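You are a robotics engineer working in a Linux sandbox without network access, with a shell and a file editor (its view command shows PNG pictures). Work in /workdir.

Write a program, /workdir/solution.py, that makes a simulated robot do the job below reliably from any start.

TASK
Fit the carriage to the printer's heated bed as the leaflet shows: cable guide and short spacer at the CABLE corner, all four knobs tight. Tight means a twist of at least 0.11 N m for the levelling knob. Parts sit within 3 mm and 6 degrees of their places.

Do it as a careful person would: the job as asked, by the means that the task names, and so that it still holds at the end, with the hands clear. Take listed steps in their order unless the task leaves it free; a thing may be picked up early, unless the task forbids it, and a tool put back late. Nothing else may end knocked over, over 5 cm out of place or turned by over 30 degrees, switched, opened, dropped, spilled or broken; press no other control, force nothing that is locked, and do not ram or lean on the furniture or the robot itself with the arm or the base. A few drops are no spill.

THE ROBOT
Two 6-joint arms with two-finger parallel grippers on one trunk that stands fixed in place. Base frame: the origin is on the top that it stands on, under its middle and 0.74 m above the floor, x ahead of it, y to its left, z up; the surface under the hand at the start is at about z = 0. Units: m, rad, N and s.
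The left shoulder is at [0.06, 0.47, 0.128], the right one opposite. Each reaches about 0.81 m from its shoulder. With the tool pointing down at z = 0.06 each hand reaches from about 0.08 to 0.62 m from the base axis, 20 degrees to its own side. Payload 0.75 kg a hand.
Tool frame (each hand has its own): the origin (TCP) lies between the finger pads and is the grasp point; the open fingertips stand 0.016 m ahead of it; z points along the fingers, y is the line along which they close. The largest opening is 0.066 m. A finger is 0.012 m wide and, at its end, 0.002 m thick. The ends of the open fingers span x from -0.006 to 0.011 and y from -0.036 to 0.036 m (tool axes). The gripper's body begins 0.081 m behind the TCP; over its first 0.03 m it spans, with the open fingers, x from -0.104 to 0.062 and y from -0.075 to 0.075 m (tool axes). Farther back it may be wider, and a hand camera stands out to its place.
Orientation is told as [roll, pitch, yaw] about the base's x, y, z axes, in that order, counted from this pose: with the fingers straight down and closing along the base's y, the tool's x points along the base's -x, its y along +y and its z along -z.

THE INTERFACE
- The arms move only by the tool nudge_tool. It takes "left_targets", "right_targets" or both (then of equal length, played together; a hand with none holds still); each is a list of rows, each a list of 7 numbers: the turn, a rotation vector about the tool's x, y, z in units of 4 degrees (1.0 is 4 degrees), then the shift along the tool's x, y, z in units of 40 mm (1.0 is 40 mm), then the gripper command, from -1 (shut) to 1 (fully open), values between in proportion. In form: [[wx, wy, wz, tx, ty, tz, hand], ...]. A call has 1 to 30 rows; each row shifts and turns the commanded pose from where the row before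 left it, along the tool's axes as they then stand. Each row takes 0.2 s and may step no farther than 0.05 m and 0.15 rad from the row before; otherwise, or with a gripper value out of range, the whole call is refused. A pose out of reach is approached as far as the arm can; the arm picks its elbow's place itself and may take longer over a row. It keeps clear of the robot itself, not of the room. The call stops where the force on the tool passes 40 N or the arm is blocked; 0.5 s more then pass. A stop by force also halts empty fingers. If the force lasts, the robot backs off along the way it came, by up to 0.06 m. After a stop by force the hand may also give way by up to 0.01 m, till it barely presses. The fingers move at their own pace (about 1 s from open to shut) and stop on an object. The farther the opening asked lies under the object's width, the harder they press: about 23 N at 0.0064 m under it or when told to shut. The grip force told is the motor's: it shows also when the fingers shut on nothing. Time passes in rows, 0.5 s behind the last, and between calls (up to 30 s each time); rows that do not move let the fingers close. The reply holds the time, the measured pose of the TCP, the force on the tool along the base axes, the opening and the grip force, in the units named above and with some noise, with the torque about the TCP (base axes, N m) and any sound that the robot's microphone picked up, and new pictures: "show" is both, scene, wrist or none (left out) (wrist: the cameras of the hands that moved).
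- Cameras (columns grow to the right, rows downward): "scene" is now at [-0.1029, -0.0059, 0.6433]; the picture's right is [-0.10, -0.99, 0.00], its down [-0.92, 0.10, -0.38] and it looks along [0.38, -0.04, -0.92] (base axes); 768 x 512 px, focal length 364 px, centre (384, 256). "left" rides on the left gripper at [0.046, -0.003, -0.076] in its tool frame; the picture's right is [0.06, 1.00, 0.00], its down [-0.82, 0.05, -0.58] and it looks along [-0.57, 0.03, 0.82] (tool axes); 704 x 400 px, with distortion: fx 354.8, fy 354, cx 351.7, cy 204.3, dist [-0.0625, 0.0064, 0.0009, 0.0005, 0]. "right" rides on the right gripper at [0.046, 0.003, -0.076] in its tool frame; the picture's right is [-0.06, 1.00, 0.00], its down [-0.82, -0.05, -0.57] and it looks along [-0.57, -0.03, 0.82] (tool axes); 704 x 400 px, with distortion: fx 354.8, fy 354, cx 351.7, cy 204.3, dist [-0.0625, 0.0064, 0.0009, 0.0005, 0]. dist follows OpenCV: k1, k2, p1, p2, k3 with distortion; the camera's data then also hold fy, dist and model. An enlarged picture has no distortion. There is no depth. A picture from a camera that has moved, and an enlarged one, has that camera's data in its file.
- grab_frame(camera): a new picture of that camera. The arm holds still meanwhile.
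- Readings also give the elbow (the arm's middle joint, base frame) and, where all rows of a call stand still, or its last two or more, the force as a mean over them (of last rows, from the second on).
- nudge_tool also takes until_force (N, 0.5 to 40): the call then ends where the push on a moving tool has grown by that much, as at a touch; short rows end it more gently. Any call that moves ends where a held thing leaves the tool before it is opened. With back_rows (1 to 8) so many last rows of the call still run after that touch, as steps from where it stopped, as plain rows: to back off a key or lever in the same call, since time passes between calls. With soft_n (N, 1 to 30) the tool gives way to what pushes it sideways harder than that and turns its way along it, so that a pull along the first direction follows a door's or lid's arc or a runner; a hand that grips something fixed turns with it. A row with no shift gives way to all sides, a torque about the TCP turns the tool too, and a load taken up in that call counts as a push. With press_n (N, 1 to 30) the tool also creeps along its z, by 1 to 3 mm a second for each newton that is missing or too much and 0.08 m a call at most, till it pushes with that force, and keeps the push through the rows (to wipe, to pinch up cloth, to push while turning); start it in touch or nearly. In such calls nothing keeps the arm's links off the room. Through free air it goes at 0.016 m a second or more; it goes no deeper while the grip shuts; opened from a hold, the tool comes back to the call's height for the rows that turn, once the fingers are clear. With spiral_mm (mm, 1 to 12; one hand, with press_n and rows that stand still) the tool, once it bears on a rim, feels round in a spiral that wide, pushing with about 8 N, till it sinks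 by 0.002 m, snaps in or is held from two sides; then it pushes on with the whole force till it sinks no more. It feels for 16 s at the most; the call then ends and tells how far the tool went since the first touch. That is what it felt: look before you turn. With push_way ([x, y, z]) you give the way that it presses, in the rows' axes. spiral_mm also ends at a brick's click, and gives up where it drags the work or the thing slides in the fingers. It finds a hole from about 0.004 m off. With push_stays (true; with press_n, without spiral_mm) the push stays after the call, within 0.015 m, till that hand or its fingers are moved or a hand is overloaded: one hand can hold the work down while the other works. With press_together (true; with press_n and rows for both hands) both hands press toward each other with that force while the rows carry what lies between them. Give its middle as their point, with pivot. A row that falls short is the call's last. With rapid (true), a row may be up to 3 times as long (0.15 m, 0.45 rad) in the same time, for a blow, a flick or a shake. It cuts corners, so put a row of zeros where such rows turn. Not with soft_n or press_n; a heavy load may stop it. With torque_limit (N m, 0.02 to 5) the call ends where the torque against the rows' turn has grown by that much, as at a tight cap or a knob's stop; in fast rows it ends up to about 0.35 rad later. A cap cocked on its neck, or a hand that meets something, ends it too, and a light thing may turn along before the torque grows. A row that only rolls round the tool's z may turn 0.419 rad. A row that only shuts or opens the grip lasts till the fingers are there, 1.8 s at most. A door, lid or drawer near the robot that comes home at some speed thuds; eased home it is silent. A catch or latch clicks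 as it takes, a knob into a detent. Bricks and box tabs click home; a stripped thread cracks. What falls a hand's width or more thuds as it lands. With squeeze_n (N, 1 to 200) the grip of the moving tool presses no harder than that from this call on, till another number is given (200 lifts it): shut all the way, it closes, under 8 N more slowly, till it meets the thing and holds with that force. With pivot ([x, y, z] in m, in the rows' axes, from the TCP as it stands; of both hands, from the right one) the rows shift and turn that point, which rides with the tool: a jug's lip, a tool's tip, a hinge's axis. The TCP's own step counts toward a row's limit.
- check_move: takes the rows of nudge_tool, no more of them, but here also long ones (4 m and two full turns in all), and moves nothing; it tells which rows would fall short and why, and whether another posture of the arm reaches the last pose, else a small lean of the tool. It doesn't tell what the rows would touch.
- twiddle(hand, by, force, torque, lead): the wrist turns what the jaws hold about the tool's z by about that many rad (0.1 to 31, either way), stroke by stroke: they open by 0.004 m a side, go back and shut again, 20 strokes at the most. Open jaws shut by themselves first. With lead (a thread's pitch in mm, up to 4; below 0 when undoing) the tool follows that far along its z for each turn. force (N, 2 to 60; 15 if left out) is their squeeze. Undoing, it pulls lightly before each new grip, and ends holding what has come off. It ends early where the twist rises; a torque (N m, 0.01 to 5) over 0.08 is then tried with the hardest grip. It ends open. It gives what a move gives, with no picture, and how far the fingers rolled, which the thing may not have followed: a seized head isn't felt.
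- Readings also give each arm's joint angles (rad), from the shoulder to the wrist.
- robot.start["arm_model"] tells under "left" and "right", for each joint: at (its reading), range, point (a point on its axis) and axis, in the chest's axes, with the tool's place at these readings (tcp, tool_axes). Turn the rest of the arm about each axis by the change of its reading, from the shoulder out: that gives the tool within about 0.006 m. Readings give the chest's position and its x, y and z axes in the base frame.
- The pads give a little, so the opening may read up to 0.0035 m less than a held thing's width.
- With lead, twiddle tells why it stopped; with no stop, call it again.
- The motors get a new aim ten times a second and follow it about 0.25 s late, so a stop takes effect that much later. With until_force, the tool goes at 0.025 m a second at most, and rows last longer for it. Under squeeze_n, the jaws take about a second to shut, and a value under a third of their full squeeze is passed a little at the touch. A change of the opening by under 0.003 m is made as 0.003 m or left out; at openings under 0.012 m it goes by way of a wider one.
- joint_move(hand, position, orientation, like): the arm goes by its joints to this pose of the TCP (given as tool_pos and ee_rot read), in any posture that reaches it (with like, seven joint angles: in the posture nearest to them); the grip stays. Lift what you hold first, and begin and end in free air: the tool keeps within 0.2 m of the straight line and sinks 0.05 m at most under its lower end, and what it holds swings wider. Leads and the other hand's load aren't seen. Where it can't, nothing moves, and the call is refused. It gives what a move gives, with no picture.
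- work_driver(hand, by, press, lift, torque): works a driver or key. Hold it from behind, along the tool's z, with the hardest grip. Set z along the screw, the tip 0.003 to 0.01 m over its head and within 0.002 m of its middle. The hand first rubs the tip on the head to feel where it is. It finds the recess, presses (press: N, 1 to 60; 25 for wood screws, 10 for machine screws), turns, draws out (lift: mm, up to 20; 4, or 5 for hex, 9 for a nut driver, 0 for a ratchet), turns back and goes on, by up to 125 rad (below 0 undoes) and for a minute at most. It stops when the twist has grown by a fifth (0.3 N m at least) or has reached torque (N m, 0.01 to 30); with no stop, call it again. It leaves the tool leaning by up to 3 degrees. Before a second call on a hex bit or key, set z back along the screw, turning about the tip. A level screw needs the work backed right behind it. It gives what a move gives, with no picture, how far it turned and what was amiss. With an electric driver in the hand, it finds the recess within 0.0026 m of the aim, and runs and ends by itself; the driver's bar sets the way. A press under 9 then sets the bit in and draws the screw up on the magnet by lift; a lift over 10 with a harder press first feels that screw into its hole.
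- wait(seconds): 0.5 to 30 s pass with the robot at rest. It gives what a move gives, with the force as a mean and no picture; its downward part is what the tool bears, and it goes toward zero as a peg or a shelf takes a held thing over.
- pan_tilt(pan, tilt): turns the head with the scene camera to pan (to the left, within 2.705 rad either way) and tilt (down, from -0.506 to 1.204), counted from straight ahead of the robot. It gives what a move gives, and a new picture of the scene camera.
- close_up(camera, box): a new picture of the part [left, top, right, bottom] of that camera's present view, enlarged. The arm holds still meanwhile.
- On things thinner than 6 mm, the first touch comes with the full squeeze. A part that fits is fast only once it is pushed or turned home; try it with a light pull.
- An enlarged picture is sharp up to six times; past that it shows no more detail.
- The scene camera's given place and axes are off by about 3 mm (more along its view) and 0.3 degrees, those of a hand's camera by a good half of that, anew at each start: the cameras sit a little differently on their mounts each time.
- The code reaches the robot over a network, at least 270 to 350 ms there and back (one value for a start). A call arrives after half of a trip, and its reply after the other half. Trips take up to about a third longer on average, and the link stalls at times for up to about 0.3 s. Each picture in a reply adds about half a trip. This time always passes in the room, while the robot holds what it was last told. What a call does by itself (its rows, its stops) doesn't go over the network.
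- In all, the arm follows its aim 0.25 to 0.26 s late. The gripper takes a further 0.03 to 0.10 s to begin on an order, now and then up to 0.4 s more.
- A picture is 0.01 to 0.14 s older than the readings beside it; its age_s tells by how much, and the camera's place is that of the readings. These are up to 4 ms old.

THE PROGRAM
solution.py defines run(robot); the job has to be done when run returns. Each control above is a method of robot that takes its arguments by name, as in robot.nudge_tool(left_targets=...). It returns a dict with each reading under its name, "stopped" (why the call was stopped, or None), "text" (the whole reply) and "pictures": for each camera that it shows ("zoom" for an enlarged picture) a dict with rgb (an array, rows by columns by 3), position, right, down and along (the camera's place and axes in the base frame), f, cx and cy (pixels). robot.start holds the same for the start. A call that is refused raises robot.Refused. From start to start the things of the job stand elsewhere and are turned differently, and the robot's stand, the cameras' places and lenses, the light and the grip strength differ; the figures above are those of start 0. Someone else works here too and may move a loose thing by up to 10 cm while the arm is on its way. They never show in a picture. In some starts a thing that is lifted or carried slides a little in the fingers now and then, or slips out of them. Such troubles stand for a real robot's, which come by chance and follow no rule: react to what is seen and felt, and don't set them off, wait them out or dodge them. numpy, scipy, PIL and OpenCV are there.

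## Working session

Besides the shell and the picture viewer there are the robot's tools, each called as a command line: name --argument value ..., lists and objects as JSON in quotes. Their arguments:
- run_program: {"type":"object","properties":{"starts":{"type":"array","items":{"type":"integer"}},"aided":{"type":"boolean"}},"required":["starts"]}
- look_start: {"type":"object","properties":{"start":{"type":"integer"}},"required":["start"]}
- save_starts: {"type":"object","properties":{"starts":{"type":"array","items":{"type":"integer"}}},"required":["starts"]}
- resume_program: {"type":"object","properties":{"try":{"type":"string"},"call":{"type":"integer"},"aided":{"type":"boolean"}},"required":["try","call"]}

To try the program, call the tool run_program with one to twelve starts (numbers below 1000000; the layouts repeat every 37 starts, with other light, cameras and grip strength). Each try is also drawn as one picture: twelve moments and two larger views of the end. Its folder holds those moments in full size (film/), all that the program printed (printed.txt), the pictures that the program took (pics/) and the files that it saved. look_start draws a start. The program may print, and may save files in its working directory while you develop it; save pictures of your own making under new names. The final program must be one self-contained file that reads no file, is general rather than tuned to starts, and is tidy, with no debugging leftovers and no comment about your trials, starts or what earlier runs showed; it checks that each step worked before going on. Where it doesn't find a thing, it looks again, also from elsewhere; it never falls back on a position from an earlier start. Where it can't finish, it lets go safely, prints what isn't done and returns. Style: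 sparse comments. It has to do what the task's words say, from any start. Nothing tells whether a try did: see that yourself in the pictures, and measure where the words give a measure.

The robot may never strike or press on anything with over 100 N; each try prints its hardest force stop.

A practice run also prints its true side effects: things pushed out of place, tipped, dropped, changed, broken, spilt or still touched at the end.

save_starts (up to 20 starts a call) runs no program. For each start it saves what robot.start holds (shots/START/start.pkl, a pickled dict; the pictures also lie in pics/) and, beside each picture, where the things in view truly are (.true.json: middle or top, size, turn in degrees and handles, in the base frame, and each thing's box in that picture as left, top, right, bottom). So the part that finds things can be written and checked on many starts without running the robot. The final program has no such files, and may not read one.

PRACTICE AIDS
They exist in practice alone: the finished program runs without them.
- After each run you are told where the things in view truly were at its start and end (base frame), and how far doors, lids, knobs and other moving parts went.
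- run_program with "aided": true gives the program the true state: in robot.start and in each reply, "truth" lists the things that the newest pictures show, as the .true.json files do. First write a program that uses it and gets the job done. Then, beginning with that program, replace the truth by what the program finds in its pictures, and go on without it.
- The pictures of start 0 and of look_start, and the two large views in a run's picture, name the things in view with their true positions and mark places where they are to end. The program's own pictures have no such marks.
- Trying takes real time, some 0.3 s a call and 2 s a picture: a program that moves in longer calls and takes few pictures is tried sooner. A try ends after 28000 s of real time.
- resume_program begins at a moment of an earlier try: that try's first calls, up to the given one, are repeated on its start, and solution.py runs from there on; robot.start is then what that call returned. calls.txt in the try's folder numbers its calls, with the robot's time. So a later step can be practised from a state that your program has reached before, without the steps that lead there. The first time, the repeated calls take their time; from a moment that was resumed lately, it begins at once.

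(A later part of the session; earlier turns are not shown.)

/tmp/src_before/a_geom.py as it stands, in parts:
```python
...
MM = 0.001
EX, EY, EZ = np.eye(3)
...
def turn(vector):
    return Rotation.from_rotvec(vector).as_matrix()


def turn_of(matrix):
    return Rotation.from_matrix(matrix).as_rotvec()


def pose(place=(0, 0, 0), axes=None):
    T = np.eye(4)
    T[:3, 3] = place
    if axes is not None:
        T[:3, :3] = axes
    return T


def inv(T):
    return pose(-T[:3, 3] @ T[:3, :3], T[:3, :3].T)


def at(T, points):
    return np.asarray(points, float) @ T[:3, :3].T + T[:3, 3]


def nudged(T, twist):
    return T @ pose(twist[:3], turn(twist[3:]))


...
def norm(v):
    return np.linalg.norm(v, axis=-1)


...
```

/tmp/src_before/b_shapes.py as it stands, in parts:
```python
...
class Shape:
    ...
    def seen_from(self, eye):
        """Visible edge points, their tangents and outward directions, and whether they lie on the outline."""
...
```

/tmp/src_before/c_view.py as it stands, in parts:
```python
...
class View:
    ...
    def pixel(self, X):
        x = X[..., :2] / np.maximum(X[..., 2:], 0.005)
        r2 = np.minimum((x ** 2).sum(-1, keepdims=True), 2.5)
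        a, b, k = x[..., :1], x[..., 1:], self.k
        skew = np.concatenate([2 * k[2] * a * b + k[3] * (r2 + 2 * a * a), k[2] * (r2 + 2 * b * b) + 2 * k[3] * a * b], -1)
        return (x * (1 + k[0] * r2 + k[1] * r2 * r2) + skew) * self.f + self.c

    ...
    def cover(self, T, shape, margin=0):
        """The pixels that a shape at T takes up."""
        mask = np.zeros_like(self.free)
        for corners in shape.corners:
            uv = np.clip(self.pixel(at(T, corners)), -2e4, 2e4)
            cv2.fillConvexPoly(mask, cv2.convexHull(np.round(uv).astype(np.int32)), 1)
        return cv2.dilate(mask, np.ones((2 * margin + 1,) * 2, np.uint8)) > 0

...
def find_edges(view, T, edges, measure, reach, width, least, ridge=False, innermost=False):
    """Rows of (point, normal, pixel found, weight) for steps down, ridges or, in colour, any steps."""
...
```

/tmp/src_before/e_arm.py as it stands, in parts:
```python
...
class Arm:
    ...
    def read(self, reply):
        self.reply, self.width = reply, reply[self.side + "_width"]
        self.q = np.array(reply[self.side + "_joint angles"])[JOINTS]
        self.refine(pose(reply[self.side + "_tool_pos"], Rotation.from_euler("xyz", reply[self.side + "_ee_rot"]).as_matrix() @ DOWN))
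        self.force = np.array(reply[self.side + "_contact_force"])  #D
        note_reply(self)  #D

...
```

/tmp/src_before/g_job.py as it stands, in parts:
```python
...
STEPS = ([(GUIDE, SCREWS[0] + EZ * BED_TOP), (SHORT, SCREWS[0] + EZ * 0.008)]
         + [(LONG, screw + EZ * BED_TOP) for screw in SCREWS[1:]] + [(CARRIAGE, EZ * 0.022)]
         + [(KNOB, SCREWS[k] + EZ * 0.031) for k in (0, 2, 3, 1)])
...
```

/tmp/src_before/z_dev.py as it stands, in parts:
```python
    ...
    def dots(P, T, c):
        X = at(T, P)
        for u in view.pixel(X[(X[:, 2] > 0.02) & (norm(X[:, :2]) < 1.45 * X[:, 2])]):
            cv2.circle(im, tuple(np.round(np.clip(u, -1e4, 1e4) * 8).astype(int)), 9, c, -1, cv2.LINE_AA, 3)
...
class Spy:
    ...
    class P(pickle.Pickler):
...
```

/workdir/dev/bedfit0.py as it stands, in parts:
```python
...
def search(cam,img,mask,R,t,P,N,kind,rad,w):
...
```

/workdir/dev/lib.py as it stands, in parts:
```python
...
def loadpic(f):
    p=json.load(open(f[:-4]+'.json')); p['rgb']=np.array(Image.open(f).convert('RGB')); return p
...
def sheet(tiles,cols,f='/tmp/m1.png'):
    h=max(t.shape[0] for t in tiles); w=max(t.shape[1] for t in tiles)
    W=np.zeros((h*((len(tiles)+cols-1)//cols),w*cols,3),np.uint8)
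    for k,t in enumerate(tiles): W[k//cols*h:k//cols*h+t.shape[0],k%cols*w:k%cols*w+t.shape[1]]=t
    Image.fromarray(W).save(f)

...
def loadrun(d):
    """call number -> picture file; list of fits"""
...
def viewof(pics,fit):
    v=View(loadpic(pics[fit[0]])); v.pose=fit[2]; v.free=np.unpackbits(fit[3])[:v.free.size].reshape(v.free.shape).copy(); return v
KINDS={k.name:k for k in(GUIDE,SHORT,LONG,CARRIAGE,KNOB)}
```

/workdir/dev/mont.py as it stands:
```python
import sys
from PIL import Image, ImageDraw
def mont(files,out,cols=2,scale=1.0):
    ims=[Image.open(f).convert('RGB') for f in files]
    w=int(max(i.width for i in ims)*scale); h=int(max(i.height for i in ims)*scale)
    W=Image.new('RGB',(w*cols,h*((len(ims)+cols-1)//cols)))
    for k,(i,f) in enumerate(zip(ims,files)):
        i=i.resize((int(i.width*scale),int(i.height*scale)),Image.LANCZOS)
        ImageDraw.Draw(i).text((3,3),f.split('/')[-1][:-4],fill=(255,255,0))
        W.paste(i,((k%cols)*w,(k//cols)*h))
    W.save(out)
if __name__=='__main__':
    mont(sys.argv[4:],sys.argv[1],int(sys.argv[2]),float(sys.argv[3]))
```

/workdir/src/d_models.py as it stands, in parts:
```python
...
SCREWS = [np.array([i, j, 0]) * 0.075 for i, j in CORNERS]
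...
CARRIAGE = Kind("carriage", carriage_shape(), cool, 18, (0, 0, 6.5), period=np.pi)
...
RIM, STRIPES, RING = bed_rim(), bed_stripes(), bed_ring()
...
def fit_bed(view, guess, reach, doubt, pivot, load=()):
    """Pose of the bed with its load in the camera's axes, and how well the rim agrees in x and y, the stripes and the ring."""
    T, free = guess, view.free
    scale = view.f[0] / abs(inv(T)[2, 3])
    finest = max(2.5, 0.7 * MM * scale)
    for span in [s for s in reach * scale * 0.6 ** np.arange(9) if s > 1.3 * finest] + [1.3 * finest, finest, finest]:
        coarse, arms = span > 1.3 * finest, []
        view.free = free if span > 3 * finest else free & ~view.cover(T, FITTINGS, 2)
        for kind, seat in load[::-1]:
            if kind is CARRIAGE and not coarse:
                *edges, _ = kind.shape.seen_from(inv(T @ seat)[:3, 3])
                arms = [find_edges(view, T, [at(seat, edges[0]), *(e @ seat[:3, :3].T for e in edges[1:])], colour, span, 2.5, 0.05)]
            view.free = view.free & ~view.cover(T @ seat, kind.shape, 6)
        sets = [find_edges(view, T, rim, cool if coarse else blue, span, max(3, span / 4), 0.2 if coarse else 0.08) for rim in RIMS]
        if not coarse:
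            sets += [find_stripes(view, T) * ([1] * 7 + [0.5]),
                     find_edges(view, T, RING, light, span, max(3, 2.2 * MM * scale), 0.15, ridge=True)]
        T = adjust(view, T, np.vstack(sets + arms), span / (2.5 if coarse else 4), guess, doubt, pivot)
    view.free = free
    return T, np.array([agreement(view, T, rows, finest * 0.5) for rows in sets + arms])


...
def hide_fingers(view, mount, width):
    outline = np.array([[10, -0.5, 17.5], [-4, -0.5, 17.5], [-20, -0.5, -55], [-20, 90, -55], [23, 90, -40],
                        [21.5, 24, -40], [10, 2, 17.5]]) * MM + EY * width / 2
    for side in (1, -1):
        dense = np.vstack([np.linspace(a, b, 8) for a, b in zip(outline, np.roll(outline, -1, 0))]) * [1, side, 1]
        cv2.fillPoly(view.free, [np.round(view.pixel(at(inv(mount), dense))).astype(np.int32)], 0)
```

```bash
cd /workdir; cat > dev/bedset.py <<'E'
exec(open('/workdir/dev/lib.py').read())
import re
def bedcases(run):
    pics,fits=loadrun(run)
    L=[];mounts=[]
    for l in open('/workdir/runs/'+run+'/log.txt'):
        m=re.match(r'\[(\d+) (\d+)\] ckpt (\d+)',l)
        if m: L.append((int(m[1]),int(m[3])))
        m=re.search(r'mount \S+ \[(.*)\]',l)
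        if m: mounts.append(m[1])
    W={}
    for l in open('/workdir/runs/'+run+'/moves.txt'):
        w=l.split(); W[int(w[0])]=(w[2],float(l.split(' w ')[1].split()[0]))
    st=json.load(open(glob.glob('/workdir/runs/'+run+'/pics/000_left.json')[0]))
    seen=set()
    for i,f in enumerate(fits):
        if f[1]!='bed' or f[0] in seen: continue
        if i+1<len(fits) and fits[i+1][0]==f[0]: continue
        n=max([0]+[c for k,c in L if k<f[0]])
        placed=i+1<len(fits) and fits[i+1][1]=='placed'
        load=[(k,pose(p)) for k,p in STEPS[:n+placed]]
        v=viewof(pics,f); T=f[4]
        side,width=W[max(k for k in W if k<f[0])]
        s=1 if side=='left' else -1
        mount=pose([0.046,-0.003*s,-0.076],turn(turn_of(np.array([[0.06*s,1,0],[-0.82,0.05*s,-0.575],[-0.57,0.03*s,0.82]]).T)))
        v.free[2:-2,2:-2]=1
        hide_fingers(v,mount,width)
        held=None
        for g in fits[max(0,i-2):i]:
            if g[1]=='held' and g[0]==f[0]-1: held=g[5]
        if held: v.free[v.cover(held[1],KINDS[held[0]].shape,7)]=0
        yield f[0],v,T,load,held and held[0],mount
E
cat > dev/b2.py <<'E'
exec(open('/workdir/dev/bedset.py').read())
rng=np.random.default_rng(0)
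run=sys.argv[1]; lo,hi=int(sys.argv[2]),int(sys.argv[3])
for call,v,T,load,held,mount in bedcases(run):
    if not lo<=call<=hi: continue
    tcp=at(inv(T)@inv(mount),[0,0,0]); near=tcp*[1,1,0]
    t=time.time()
    out=[]
    for reach,doubt in [(0.003,0.002),(0.012,0.008)]:
        T2,a=fit_bed(v,T,reach,(doubt,0.008),at(T,near),load)
        out.append(f"{np.round(a,2)} d {np.round((at(inv(T)@T2,near)-near)*1e3,1)}")
    print(call,len(load),(held or '-')[:5],np.round(tcp*1e3),' | '.join(out))
E
python3 dev/b2.py 012_start7 0 340 | tr -s ' '
```

```text
49 0 cable [-78. 91. 72.] [0.75 0.88 0.96 0. ] d [0. 0. 0.] | [0.75 0.88 0.96 0. ] d [0. 0. 0.]
53 0 cable [-75. 89. 59.] [0.53 0.88 0.96 0. ] d [-0. -0. -0.] | [0.53 0.88 0.96 0. ] d [-0. -0. -0.]
57 0 cable [-75. 89. 59.] [0.57 0.89 0.96 0. ] d [-0. -0. -0.] | [0.57 0.89 0.96 0. ] d [-0. -0. -0.]
62 0 cable [-75. 90. 60.] [0.53 0.83 0.96 0. ] d [-0. -0. -0.] | [0.53 0.83 0.96 0. ] d [-0. -0. -0.]
65 0 cable [-75. 90. 60.] [0.6 0.91 0.96 0. ] d [-0. -0. -0.] | [0.6 0.91 0.96 0. ] d [-0. -0. -0.]
73 1 - [-75. 91. 73.] [0.94 0.94 0.93 0.21] d [ 0. -0. 0.] | [0.94 0.94 0.93 0.21] d [ 0. -0. 0.]
90 1 short [-76. 74. 73.] [0.77 0.65 0.97 0.7 ] d [ 0. 0.1 -0.1] | [0.77 0.65 0.97 0.7 ] d [ 0. 0. -0.]
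95 1 short [-75. 76. 63.] [0.79 0.5 0.97 0.75] d [ 0. -0. -0.] | [0.79 0.46 0.97 0.75] d [ 0. -0. -0.]
102 2 - [-75. 76. 73.] [0.81 0.62 0.97 0.67] d [ 0. 0.1 -0. ] | [0.81 0.62 0.97 0.67] d [ 0. 0.1 -0. ]
118 2 long [-42. 1. 69.] [0.74 0.85 0.94 0.4 ] d [-0. -0.2 -0. ] | [0.74 0.85 0.94 0.37] d [-0. -0.3 -0. ]
141 2 long [79. 73. 74.] [0.88 0.83 0.86 0. ] d [0. 0. 0.1] | [0.88 0.83 0.86 0. ] d [0. 0. 0.1]
149 2 long [73. 75. 65.] [0.85 0.79 0.86 0. ] d [0. 0. 0.1] | [0.85 0.79 0.86 0. ] d [0. 0. 0.1]
157 2 long [72. 74. 63.] [0.83 0.82 0.91 0. ] d [0. 0. 0.1] | [0.83 0.82 0.91 0. ] d [0. 0. 0.1]
160 2 long [73. 75. 63.] [0.84 0.79 0.83 0. ] d [0. 0. 0.1] | [0.84 0.79 0.83 0. ] d [0. 0. 0.1]
164 2 long [73. 74. 64.] [0.84 0.79 0.88 0. ] d [ 0. -0. 0.1] | [0.84 0.79 0.88 0. ] d [ 0. -0. 0.1]
172 3 - [74. 75. 75.] [0.92 0.92 0.95 0. ] d [ 0. -0. 0.] | [0.92 0.92 0.95 0. ] d [ 0. -0. 0.]
189 3 long [-6. 43. 75.] [0.89 0.13 0.98 0.31] d [-0. 0. 0.] | [0.89 0.13 0.98 0.31] d [-0. 0. 0.]
214 3 long [ 79. -72. 78.] [0.84 0.81 0.92 0. ] d [0. 0. 0.1] | [0.84 0.81 0.92 0. ] d [0. 0. 0.1]
218 3 long [ 73. -73. 66.] [0.87 0.82 0.93 0. ] d [0. 0. 0.1] | [0.87 0.82 0.93 0. ] d [0. 0. 0.1]
221 3 long [ 73. -73. 65.] [0.87 0.79 0.93 0. ] d [0. 0. 0.1] | [0.87 0.79 0.93 0. ] d [0. 0. 0.1]
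229 4 - [ 74. -74. 77.] [0.91 0.88 0.97 0. ] d [ 0. -0. 0.] | [0.91 0.88 0.97 0. ] d [ 0. -0. 0.]
248 4 long [-82. -72. 76.] [0.79 0.87 0.94 0. ] d [-0. -0. 0.] | [0.79 0.87 0.94 0. ] d [-0. -0. 0.]
251 4 long [-74. -74. 66.] [0.82 0.84 0.95 0. ] d [ 0. -0. -0.1] | [0.82 0.84 0.95 0. ] d [ 0. -0. -0.1]
258 5 - [-75. -76. 72.] [0.91 0.9 0.98 0. ] d [ 0. -0. 0.] | [0.91 0.9 0.98 0. ] d [ 0. -0. 0.]
276 5 carri [10. 5. 76.] [0.93 0. 0.95 0. ] d [-0.1 0. 0. ] | [0.93 0. 0.95 0. ] d [-0.1 0. 0. ]
282 5 carri [ 1. 5. 65.] [0.92 0. 0.94 0. ] d [-0. 0. 0.] | [0.91 0. 0.94 0. ] d [-0. 0.1 0. ]
291 6 - [ 2. 4. 74.] [0.88 0.84 0.96 0. 0.88] d [-0.2 0.2 0. ] | [0.88 0.84 0.96 0. 0.88] d [-0.2 0.2 0. ]
310 6 knob [-78. 75. 69.] [0.88 0.71 0.15 0. 0.22] d [ 0.1 -0.1 -0.8] | [0.88 0.68 0. 0. 0.23] d [ 0.3 -0.1 -2.5]
315 6 knob [-75. 73. 61.] [0.85 0.7 0. 0. 0.21] d [ 0.1 -0. -1. ] | [0.85 0.45 0. 0. 0.21] d [ 0.1 -0. -1.1]
318 6 knob [-74. 74. 62.] [0.83 0.64 0.07 0. 0.21] d [ 0.1 -0. -0.8] | [0.83 0.68 0. 0. 0.24] d [ 0.3 -0. -2.4]
321 6 knob [-74. 72. 59.] [0.83 0.65 0. 0. 0.2 ] d [ 0.1 0. -0.7] | [0.81 0.6 0. 0. 0.24] d [ 0.2 -0.1 -2.3]
324 6 knob [-74. 73. 63.] [0.83 0.62 0. 0. 0.19] d [ 0.1 -0. -0.9] | [0.86 0.67 0. 0. 0.22] d [ 0.2 -0.1 -2.4]
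331 7 - [-75. 72. 72.] [0.89 0.55 0.74 0. 0.34] d [ 0. -0.7 -0.3] | [0.89 0.52 0.73 0. 0.33] d [ 0.1 -0.7 -0.6]
```

```bash
cd /workdir; python3 dev/mont.py /tmp/m1.png 2 1 runs/012_start7/ov/{0276_bed,0282_bed,0310_bed,0331_bed}.jpg; echo ok
```

```text
ok
```

View /tmp/m1.png

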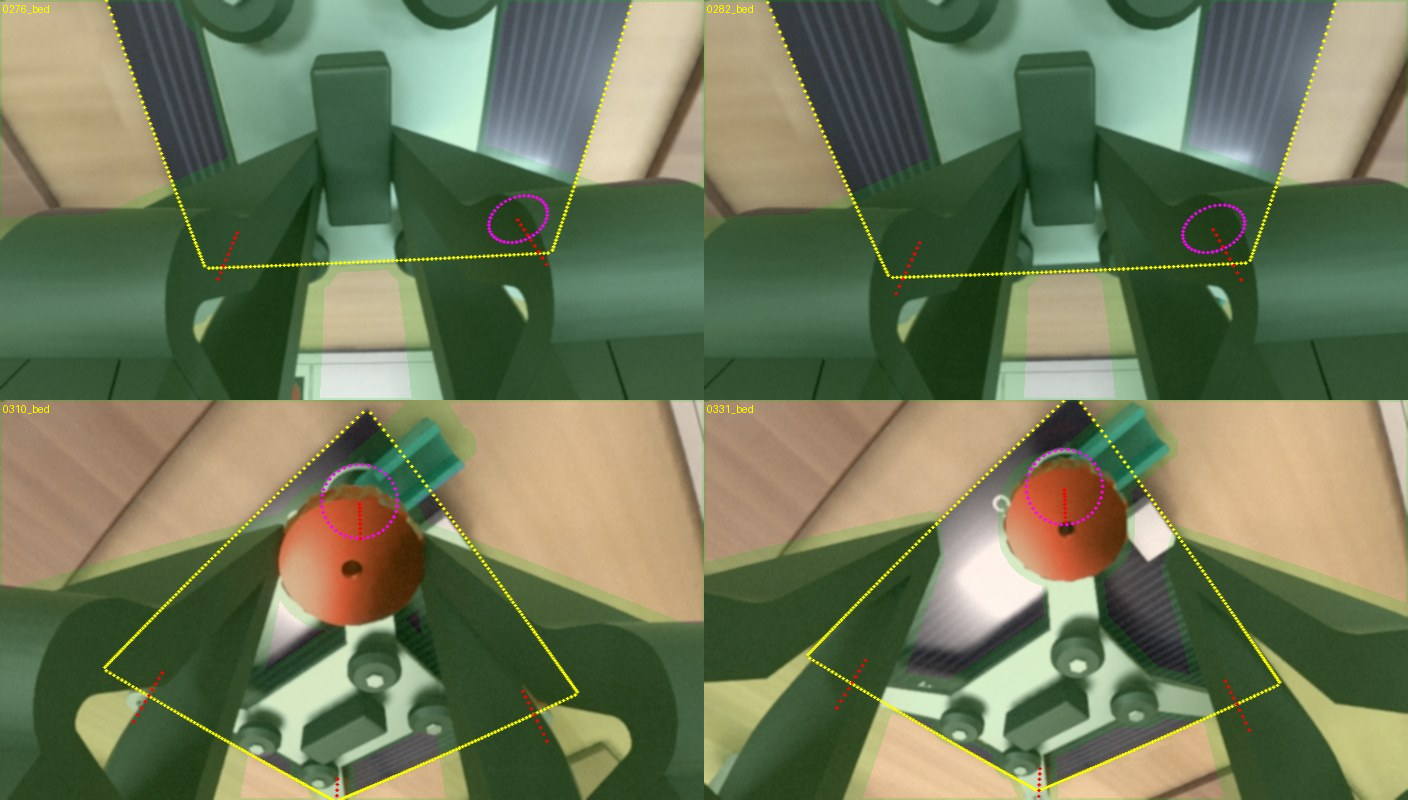

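```bash
cd /workdir; cat > dev/b3.py <<'E'
exec(open('/workdir/dev/bedset.py').read())
def show(v,T,load):
    im=(255*(v.rgb/255)**.75).astype(np.uint8)
    k=2
    im=cv2.resize(im,None,fx=k,fy=k,interpolation=cv2.INTER_CUBIC)
    def d(P,T,c):
        X=at(T,P); X=X[(X[:,2]>0.02)&(norm(X[:,:2])<1.45*X[:,2])]; uv=v.pixel(X)
        ok=((uv>0)&(uv<v.size-1)).all(1); uv=uv[ok]; uv=uv[v.free[uv[:,1].astype(int),uv[:,0].astype(int)]>0]
        dots(im,uv*k+0.5,c,11)
    d(RIM[0],T,(255,255,0))
    d(np.array([s + EZ * z for s in SCREWS for z in np.arange(4, 39, 4.25) * MM]),T,(255,0,0))
    for kind,seat in load:
        if kind is CARRIAGE: d(kind.shape.seen_from(inv(T@seat)[:3,3])[0],T@seat,(255,0,255))
    return im[:,300:1100]
if __name__=='__main__':
  tiles=[]
  for spec in sys.argv[1:]:
    run,want=spec.split(':')
    for call,v,T,load,held,mount in bedcases(run):
        if call!=int(want): continue
        near=at(inv(T)@inv(mount),[0,0,0])*[1,1,0]
        T2,a=fit_bed(v,T,0.003,(0.002,0.008),at(T,near),load); print(a)
        tiles.append(show(v,T2,load))
  sheet(tiles,2)
E
python3 dev/b3.py 012_start7:315 012_start7:331
```

```text
[0.846 0.7   0.    0.    0.211]
[0.89  0.548 0.737 0.    0.337]
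```

View /tmp/m1.png

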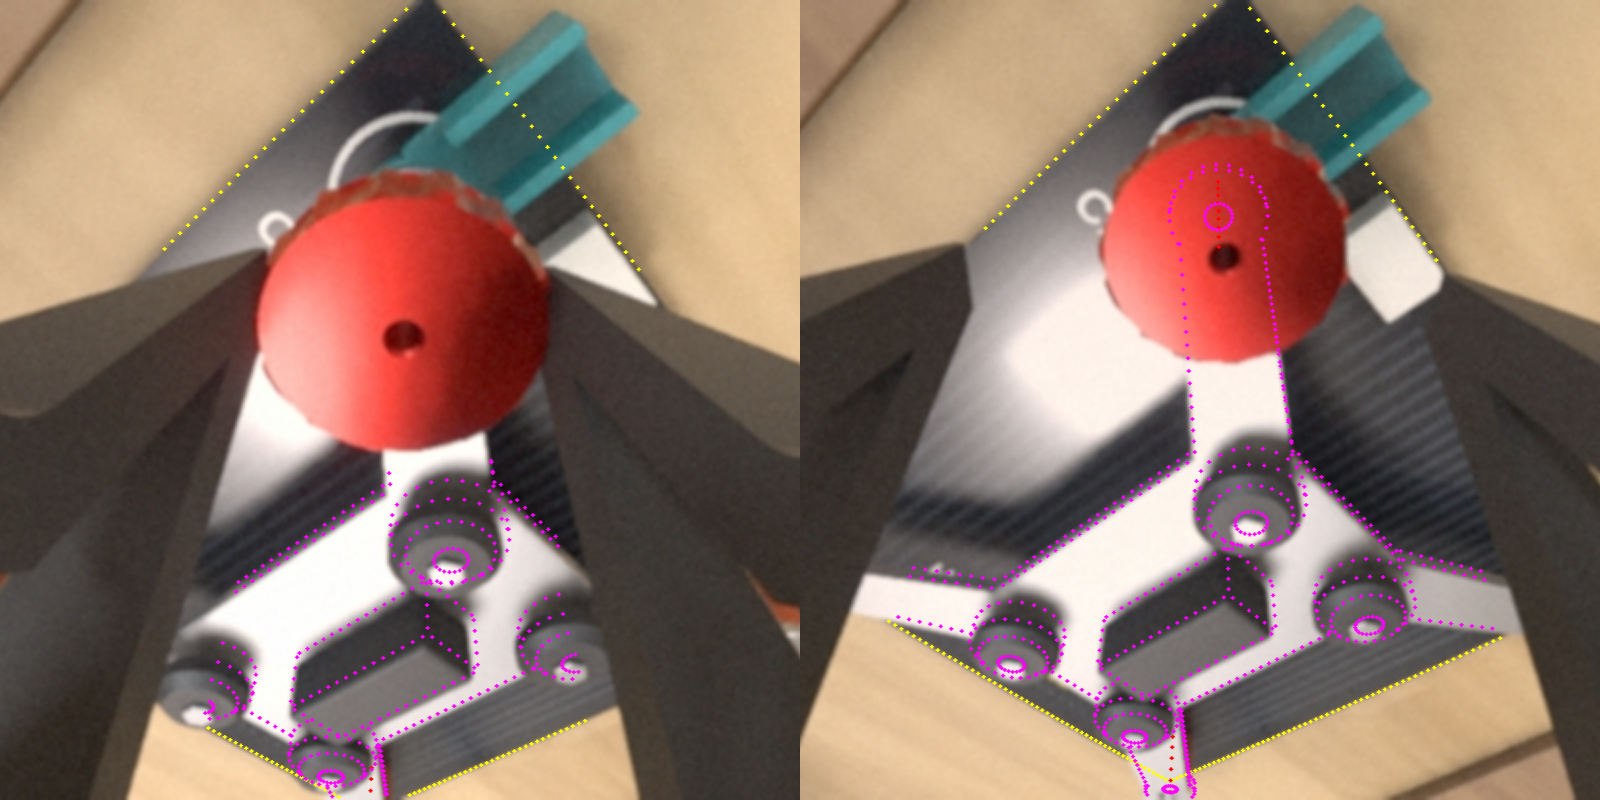

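```bash
cd /workdir; for s in 2 6 7 8; do echo "== $s"; awk '/carriage by/{f=1} f{print} /placed carriage/{exit}' runs/012_start$s/log.txt | grep "sight bed\|entry\|seated\|placed\|line up\|by " | tr -s ' ' | cut -c1-130; done
```

```text
== 2
[208 408] carriage by right cost 1.11 direct True
[223 433] sight bed [0.92 0.94 0. ] moved [-3.72 -0.03 0.81] [-0.24 -0.51 0.58]
[223 433] line up 0 miss [-6.46 -1.72 10.15] [ 0.19 0.07 -0.75]
[228 442] sight bed [0.78 0.95 0. ] moved [ 0.41 0.01 -0.3 ] [ 0.07 0.17 -0. ]
[228 442] line up 1 miss [ 0.44 -0.27 -0.78] [ 0.18 0.52 -0.28]
[231 448] entry short 7.6 at [ 2.51 -0.72 15.63 -1.24 -8.68 -6.84]
[234 449] sight bed [0.91 0.94 0. ] moved [-0.65 0. -0.02] [0.05 0.05 0.07]
[234 449] line up 0 miss [1.22 0.08 6.29] [ 1.12 0.77 -0.39]
[239 459] sight bed [0.92 0.91 0. ] moved [0.09 0. 0.25] [-0.06 -0.07 -0.09]
[239 459] line up 1 miss [-0.25 0.36 0.17] [-0.14 0.07 0.14]
[240 462] entry short -0.3 at [-0.01 0.18 7.74 -1.97 0.78 1.42]
[242 465] seated carriage short 1.0 in tool [-0.3 -0.08 0.97]
[246 471] sight bed [0.91 0.96 0. ] moved [ 0.04 -1.17 -0.22] [0. 0.13 0.02]
[247 471] placed carriage 0.90 off [ 0.34 -0.79 -0.02] [ 0.11 -0.02 0.01]
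== 6
[209 410] carriage by right cost 1.46 direct True
[222 432] sight bed [0. 0.84 0. ] moved [ 0.19 0. -0.57] [ 0.02 -0.13 0.46]
[222 432] sight bed [0.91 0.95 0. ] moved [-5.4 0.01 -1.02] [-0.09 -0.45 0.45]
[222 432] line up 0 miss [-6.48 -1.32 10.1 ] [ 0.53 0.11 -0.51]
[228 444] sight bed [0.76 0.95 0. ] moved [0.12 0. 0.24] [-0.01 0.27 0.02]
[228 444] line up 1 miss [-0.22 -0.45 -0.51] [-0.06 0.26 -0.13]
[231 450] entry short 4.8 at [ 0.82 -0.1 12.84 -3.22 -3. -2.11]
[234 452] sight bed [0.89 0.95 0. ] moved [-0.24 0. -0.08] [ 0.03 -0.11 -0.01]
[234 452] line up 0 miss [ 0.02 -0.64 3.13] [0.76 0.39 0. ]
[237 456] sight bed [0.77 0.95 0. ] moved [-0.01 0. -0.05] [-0.04 0.23 0.02]
[237 456] line up 1 miss [ 0.2 0.16 -1.98] [-0.08 0.37 -0.18]
[239 460] entry short -2.0 at [ 0.67 0.9 5.96 0.54 8.46 -0.37]
[241 463] seated carriage short 0.1 in tool [-1.05 -0.91 0.11]
[245 469] sight bed [0.92 0.96 0. ] moved [-0.36 -1.46 0.14] [-0.03 -0.06 -0.13]
[246 469] placed carriage 0.89 off [ 0.43 -1.15 0.09] [-0.06 -0.17 0.11]
== 7
[263 528] carriage by right cost 1.08 direct True
[276 550] sight bed [0. 0.84 0. ] moved [-0.42 0. -0.26] [ 0.17 -0.11 -0.15]
[276 550] sight bed [0.93 0.95 0. ] moved [-6.16 0.07 -0.76] [ 0.15 -0.59 -0.2 ]
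[276 550] line up 0 miss [-8.5 0.31 11.29] [1.16 0.24 0.38]
[282 563] sight bed [0.91 0.94 0. ] moved [ 0.43 0. -0.3 ] [-0.02 0.57 -0.03]
[282 563] line up 1 miss [ 0.68 -0.38 0.23] [-0.09 0.54 0.14]
[284 567] entry short -3.3 at [ 0.45 -1.62 4.71 -2.94 9.44 0.55]
[287 571] seated carriage short 0.5 in tool [ 1.55 -0.5 0.49]
[291 577] sight bed [0.93 0.96 0. ] moved [0.07 1.37 0.18] [ 0.04 -0.02 0.05]
[292 577] placed carriage 0.92 off [ 0.32 -0.36 0.19] [0.11 0.16 0. ]
== 8
[280 573] carriage by right cost 1.08 direct True
[296 606] sight bed [0.91 0.96 0. ] moved [-1.16 0. -0.7 ] [ 0.02 -0.3 0.06]
[296 606] line up 0 miss [-1.5 0.77 5.62] [ 0.18 0.81 -0.22]
[300 613] sight bed [0.93 0.96 0. ] moved [0.18 0. 0.09] [0. 0.16 0.02]
[300 613] line up 1 miss [-0.09 0.35 0.76] [ 0.11 -0.17 0.06]
[303 619] entry short 7.0 at [ 1.94 0.48 14.98 -1.33 -20.31 0.92]
[306 621] sight bed [0.92 0.95 0. ] moved [0.11 0. 0.03] [0.02 0.07 0.01]
[306 621] line up 0 miss [1.05 1.49 4.44] [0.44 0.72 0.07]
[309 625] sight bed [0.93 0.96 0. ] moved [-0.16 0. -0.04] [-0.04 0.03 -0. ]
[309 625] line up 1 miss [ 0.1 -0.18 -0.82] [0.17 0.21 0.12]
[312 631] entry short -5.2 at [-0.63 -1.59 2.82 2.35 4.12 -2.14]
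[314 633] seated carriage short 0.7 in tool [2.04 0.03 0.69]
[318 639] sight bed [0.92 0.96 0. ] moved [-0.18 1.83 -0.04] [-0.05 0.05 -0.08]
[319 639] placed carriage 0.91 off [ 0.11 -0.18 -0.15] [0.02 0.1 0.02]
```

```bash
cd /workdir; python3 - <<'E'
p='/workdir/src/d_models.py'; s=open(p).read()
s=s.replace('''            if kind is CARRIAGE and not coarse:
                *edges, _ = kind.shape.seen_from(inv(T @ seat)[:3, 3])
                arms = [find_edges(view, T, [at(seat, edges[0]), *(e @ seat[:3, :3].T for e in edges[1:])], colour, span, 2.5, 0.05)]
''','''            if kind is CARRIAGE:
                *edges, _ = kind.shape.seen_from(inv(T @ seat)[:3, 3])
                edges = [at(seat, edges[0]), *(e @ seat[:3, :3].T for e in edges[1:])]
                arms = [find_edges(view, T, edges, colour, span, max(2.5, span / 4), 0.05) * ([1] * 7 + [0.5])]
''')
open(p,'w').write(s)
E
cat > dev/b4.py <<'E'
exec(open('/workdir/dev/bedset.py').read())
rng=np.random.default_rng(0)
td=float(sys.argv[1])
for run in sys.argv[2:]:
  n=0
  for call,v,T,load,held,mount in bedcases(run):
    if len(load)<6 or held!='knob': continue
    n+=1
    if n not in (1,2,5): continue
    tcp=at(inv(T)@inv(mount),[0,0,0]); near=tcp*[1,1,0]
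    res=[]
    for k in range(5):
        G=T@pose(near)@nudged(np.eye(4),np.r_[rng.normal(size=3)*[.0025,.0025,.0015],rng.normal(size=3)*.008])@pose(-near)
        fits=[fit_bed(v,G,reach,(doubt,td),at(G,near),load) for reach,doubt in [(0.003,0.002),(0.012,0.008)]]
        T2,a=max(fits,key=lambda f:f[1].sum())
        res.append((at(inv(T)@T2,near+EZ*0.038)-near-EZ*.038,a,np.degrees(turn_of((inv(T)@T2)[:3,:3]))))
    best=max(res,key=lambda r:r[1].sum())
    print(run[-1],call,np.round(tcp*1e3),np.round(best[1],2),'d',np.round(best[0]*1e3,1),np.round(best[2],1),'others',[(round(norm((r[0]-best[0])[:2])*1e3,1),round(r[1][-1],2)) for r in res if r is not best])
E
python3 dev/b4.py 0.015 012_start{2,6,7,8} | tr -s ' ' | sed 's/np.float64//g'
```

```text
2 264 [-82. 74. 71.] [0.91 0.4 0.59 0. 0.61] d [-0. -0.4 2.5] [0.1 0.7 0. ] others [((0.4), (0.64)), ((0.3), (0.63)), ((0.3), (0.63)), ((2.7), (0.33))]
2 270 [-75. 76. 66.] [0.9 0. 0.81 0.14 0.62] d [ 0.1 -0.8 2.2] [0. 0.7 0. ] others [((0.4), (0.5)), ((0.0), (0.64)), ((0.0), (0.63)), ((0.0), (0.63))]
2 280 [-75. 77. 66.] [0.9 0.5 0.79 0. 0.37] d [0.1 0.1 0.5] [-0.1 0.2 -0. ] others [((1.0), (0.65)), ((1.0), (0.64)), ((1.0), (0.64)), ((1.0), (0.64))]
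6 264 [-77. 75. 69.] [0.9 0.31 0.27 0. 0.63] d [-0. -1.7 2.1] [0.5 0.4 0.2] others [((0.1), (0.61)), ((0.1), (0.62)), ((0.1), (0.61)), ((0.1), (0.61))]
6 268 [-72. 74. 63.] [0.88 0.23 0.5 0.15 0.43] d [0.2 0.2 1.1] [-0.3 0.4 -0.1] others [((1.7), (0.63)), ((1.7), (0.63)), ((1.7), (0.63)), ((1.0), (0.49))]
6 278 [-72. 75. 62.] [0.86 0. 0.59 0.15 0.5 ] d [ 0.2 -0.6 1.2] [-0.1 0.4 -0.1] others [((0.1), (0.48)), ((1.0), (0.63)), ((1.1), (0.63)), ((1.1), (0.63))]
7 310 [-78. 75. 69.] [0.87 0.4 0.06 0. 0.67] d [ 0.3 -2.6 3.3] [0.6 0.9 0.5] others [((0.2), (0.66)), ((0.4), (0.63)), ((0.5), (0.62)), ((0.3), (0.68))]
7 315 [-75. 73. 61.] [0.84 0.37 0.07 0.18 0.62] d [ 0.2 -2.4 2.6] [0.5 0.7 0.3] others [((0.1), (0.61)), ((1.8), (0.26)), ((0.1), (0.61)), ((0.1), (0.6))]
7 324 [-74. 73. 63.] [0.88 0.37 0. 0.17 0.65] d [ 0.3 -2.3 3.1] [0.5 0.9 0.5] others [((0.1), (0.67)), ((0.0), (0.66)), ((0.1), (0.63)), ((0.2), (0.62))]
8 338 [-74. 79. 71.] [0.88 0. 0.74 0.15 0.66] d [ 0.1 -6. 2.3] [0.2 0.6 0.1] others [((0.0), (0.66)), ((0.0), (0.67)), ((0.0), (0.66)), ((0.0), (0.66))]
8 343 [-72. 77. 59.] [0.84 0. 0.84 0.23 0.31] d [ 0.2 -1.1 1.6] [-0.1 0.5 -0. ] others [((3.3), (0.66)), ((2.6), (0.57)), ((3.3), (0.67)), ((2.5), (0.28))]
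8 355 [-72. 77. 60.] [0.83 0. 0.13 0.15 0.66] d [ 0.1 -2. 2.4] [0.3 0.6 0.1] others [((0.0), (0.66)), ((0.0), (0.66)), ((0.0), (0.67)), ((0.0), (0.66))]
```

```bash
cd /workdir; cat > dev/b5.py <<'E'
exec(open('/workdir/dev/b3.py').read().split("if __name__")[0])
tiles=[]
for spec in sys.argv[1:]:
    run,want=spec.split(':')
    for call,v,T,load,held,mount in bedcases(run):
        if call!=int(want): continue
        near=at(inv(T)@inv(mount),[0,0,0])*[1,1,0]
        for k in range(2): T,a=fit_bed(v,T,0.012,(0.008,0.015),at(T,near),load)
        print(a)
        tiles.append(show(v,T,load))
sheet(tiles,2)
E
python3 dev/b5.py 012_start8:338 012_start6:264
```

```text
[0.88  0.    0.538 0.154 0.665]
[0.896 0.312 0.125 0.    0.61 ]
```

View /tmp/m1.png

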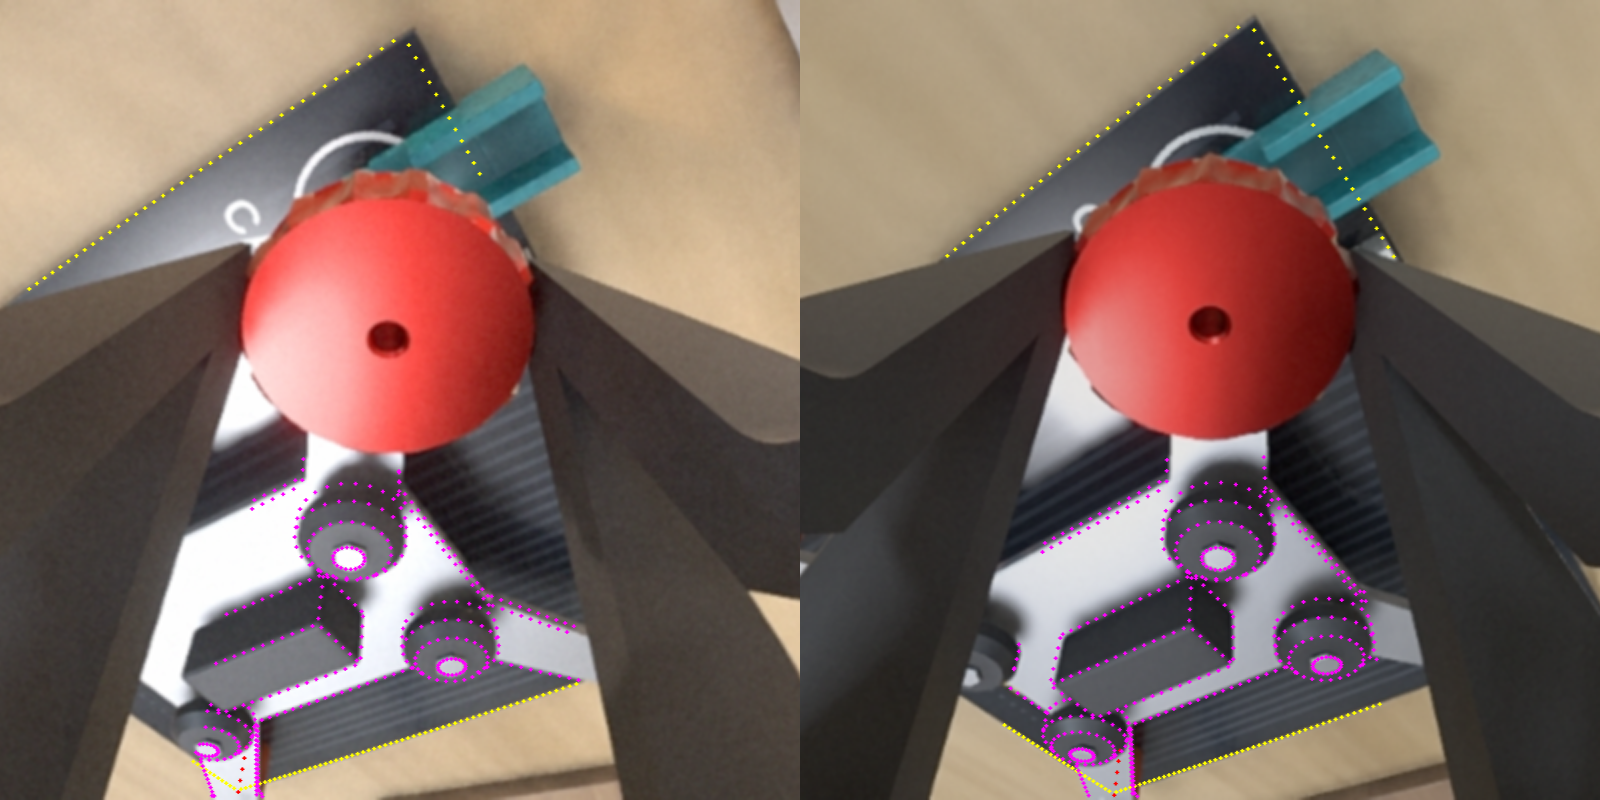

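```bash
cd /workdir; cat > dev/b6.py <<'E'
exec(open('/workdir/dev/bedset.py').read())
rows=[]
for run in sys.argv[1:]:
    pics,fits=loadrun(run); P={f[0]:f[2] for f in fits if f[1]=='bed'}
    prev=None
    for call,v,T,load,held,mount in bedcases(run):
        if len(load)>=6: break
        tool=inv(T)@inv(mount); near=tool[:3,3]*[1,1,0]
        T2,a=fit_bed(v,T,0.003,(0.002,0.015),at(T,near),load)
        if min(a[:2])<0.55 or a[2]<0.7: prev=None; continue
        B=P[call]@T2
        if prev is not None and call-prev[0]<12 and norm(tool[:3,3]-prev[2][:3,3])<0.04:
            tip=near+EZ*0.038
            d=at(inv(prev[1])@B,tip)-tip
            rows.append(np.r_[norm(tool[:3,3]-prev[2][:3,3])*1e3,norm(d[:2])*1e3,d[2]*1e3,np.degrees(norm(turn_of((inv(prev[1])@B)[:3,:3]))),held is None,prev[3]])
        prev=call,B,tool,prev is None or call-prev[0]>=12
rows=np.array(rows)
for name,m in [('first->second',(rows[:,5]==1)&(rows[:,4]==0)),('later',(rows[:,5]==0)&(rows[:,4]==0)),('after release',rows[:,4]==1)]:
    r=rows[m]; print(name,len(r),'move',np.median(r[:,0]).round(1),'xy pct',np.percentile(r[:,1],[50,75,90,100]).round(2),'z',np.percentile(r[:,2],[10,50,90]).round(2),'rot',np.percentile(r[:,3],[50,90]).round(2))
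E
python3 dev/b6.py 012_start{0,2,3,4,6,7,8}
```

```text
first->second 24 move 10.9 xy pct [0.27 0.35 0.46 0.64] z [-0.35 -0.04  0.17] rot [0.1  0.26]
later 70 move 2.2 xy pct [0.24 0.39 0.46 0.7 ] z [-0.34 -0.02  0.33] rot [0.07 0.18]
after release 20 move 12.6 xy pct [0.66 1.02 1.18 2.12] z [-0.31 -0.05  0.36] rot [0.22 0.37]
```

```bash
cd /workdir; ls runs/012_start8/ov | grep placed; python3 - <<'E'
exec(open('/workdir/dev/lib.py').read())
tiles=[]
for run in ['012_start8','012_start6']:
    pics,fits=loadrun(run)
    pl=[f for f in fits if f[1]=='placed']
    for f in [f for f in pl if f[5][0]=='long spacer'][-1:]+[f for f in pl if f[5][0]=='knob'][:1]:
        tiles.append(loadpic(pics[f[0]])['rgb'])
sheet(tiles,2)
E
```

```text
0066_placed.jpg
0162_placed.jpg
0205_placed.jpg
0250_placed.jpg
0276_placed.jpg
0319_placed.jpg
0363_placed.jpg
```

View /tmp/m1.png

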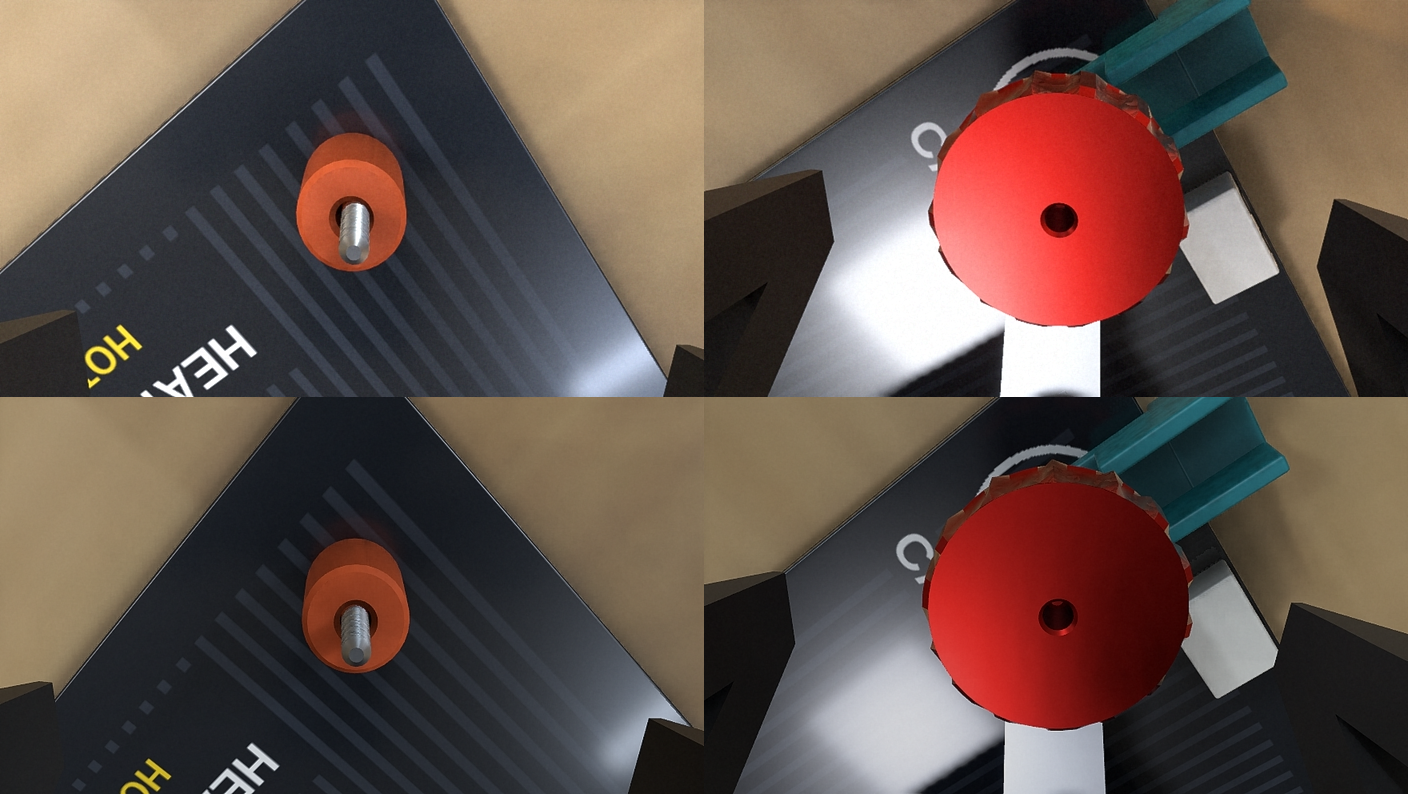

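```bash
cd /workdir; ls runs/012_start{0,3,4,5}/ov | grep "lost\|:" | head -40 | tr '\n' ' '; python3 - <<'E'
import re,glob,numpy as np
L=[]
for f in glob.glob('/workdir/runs/012_*/log.txt'):
    for l in open(f):
        m=re.search(r'slide \[(.*?)\] extra 0.0 went \[(.*?)\]',l)
        if m:
            w=np.array(m[1].split(),float); g=np.array(m[2].split(),float); n=np.linalg.norm(w)
            L.append((n,n-g@w/n,np.linalg.norm(g-(g@w/n)*w/n)))
L=np.array(L); print(len(L))
for a,b in [(0,11),(11,15),(15,22),(22,50)]:
    r=L[(L[:,0]>=a)&(L[:,0]<b)]; print(a,b,len(r),'lag',np.percentile(r[:,1],[0,10,50,75,90]).round(1),'side',np.percentile(r[:,2],[50,90]).round(1))
E
```

```text
runs/012_start0/ov: runs/012_start3/ov: runs/012_start4/ov: 0255_lost0.40.jpg 0281_lost0.52.jpg 0308_lost0.05.jpg 0351_lost0.59.jpg runs/012_start5/ov: 0030_lost0.55.jpg 0072_lost0.54.jpg 0114_lost0.53.jpg 221
0 11 26 lag [0.  1.  2.  3.3 6.8] side [0.9 1.4]
11 15 89 lag [-0.3  0.6  5.6  6.4  7.2] side [1.5 2.2]
15 22 85 lag [-1.1 -0.6  0.3  1.   1.6] side [1.3 2.6]
22 50 21 lag [-0.7 -0.2  0.8  4.5  8.6] side [0.6 2. ]
```

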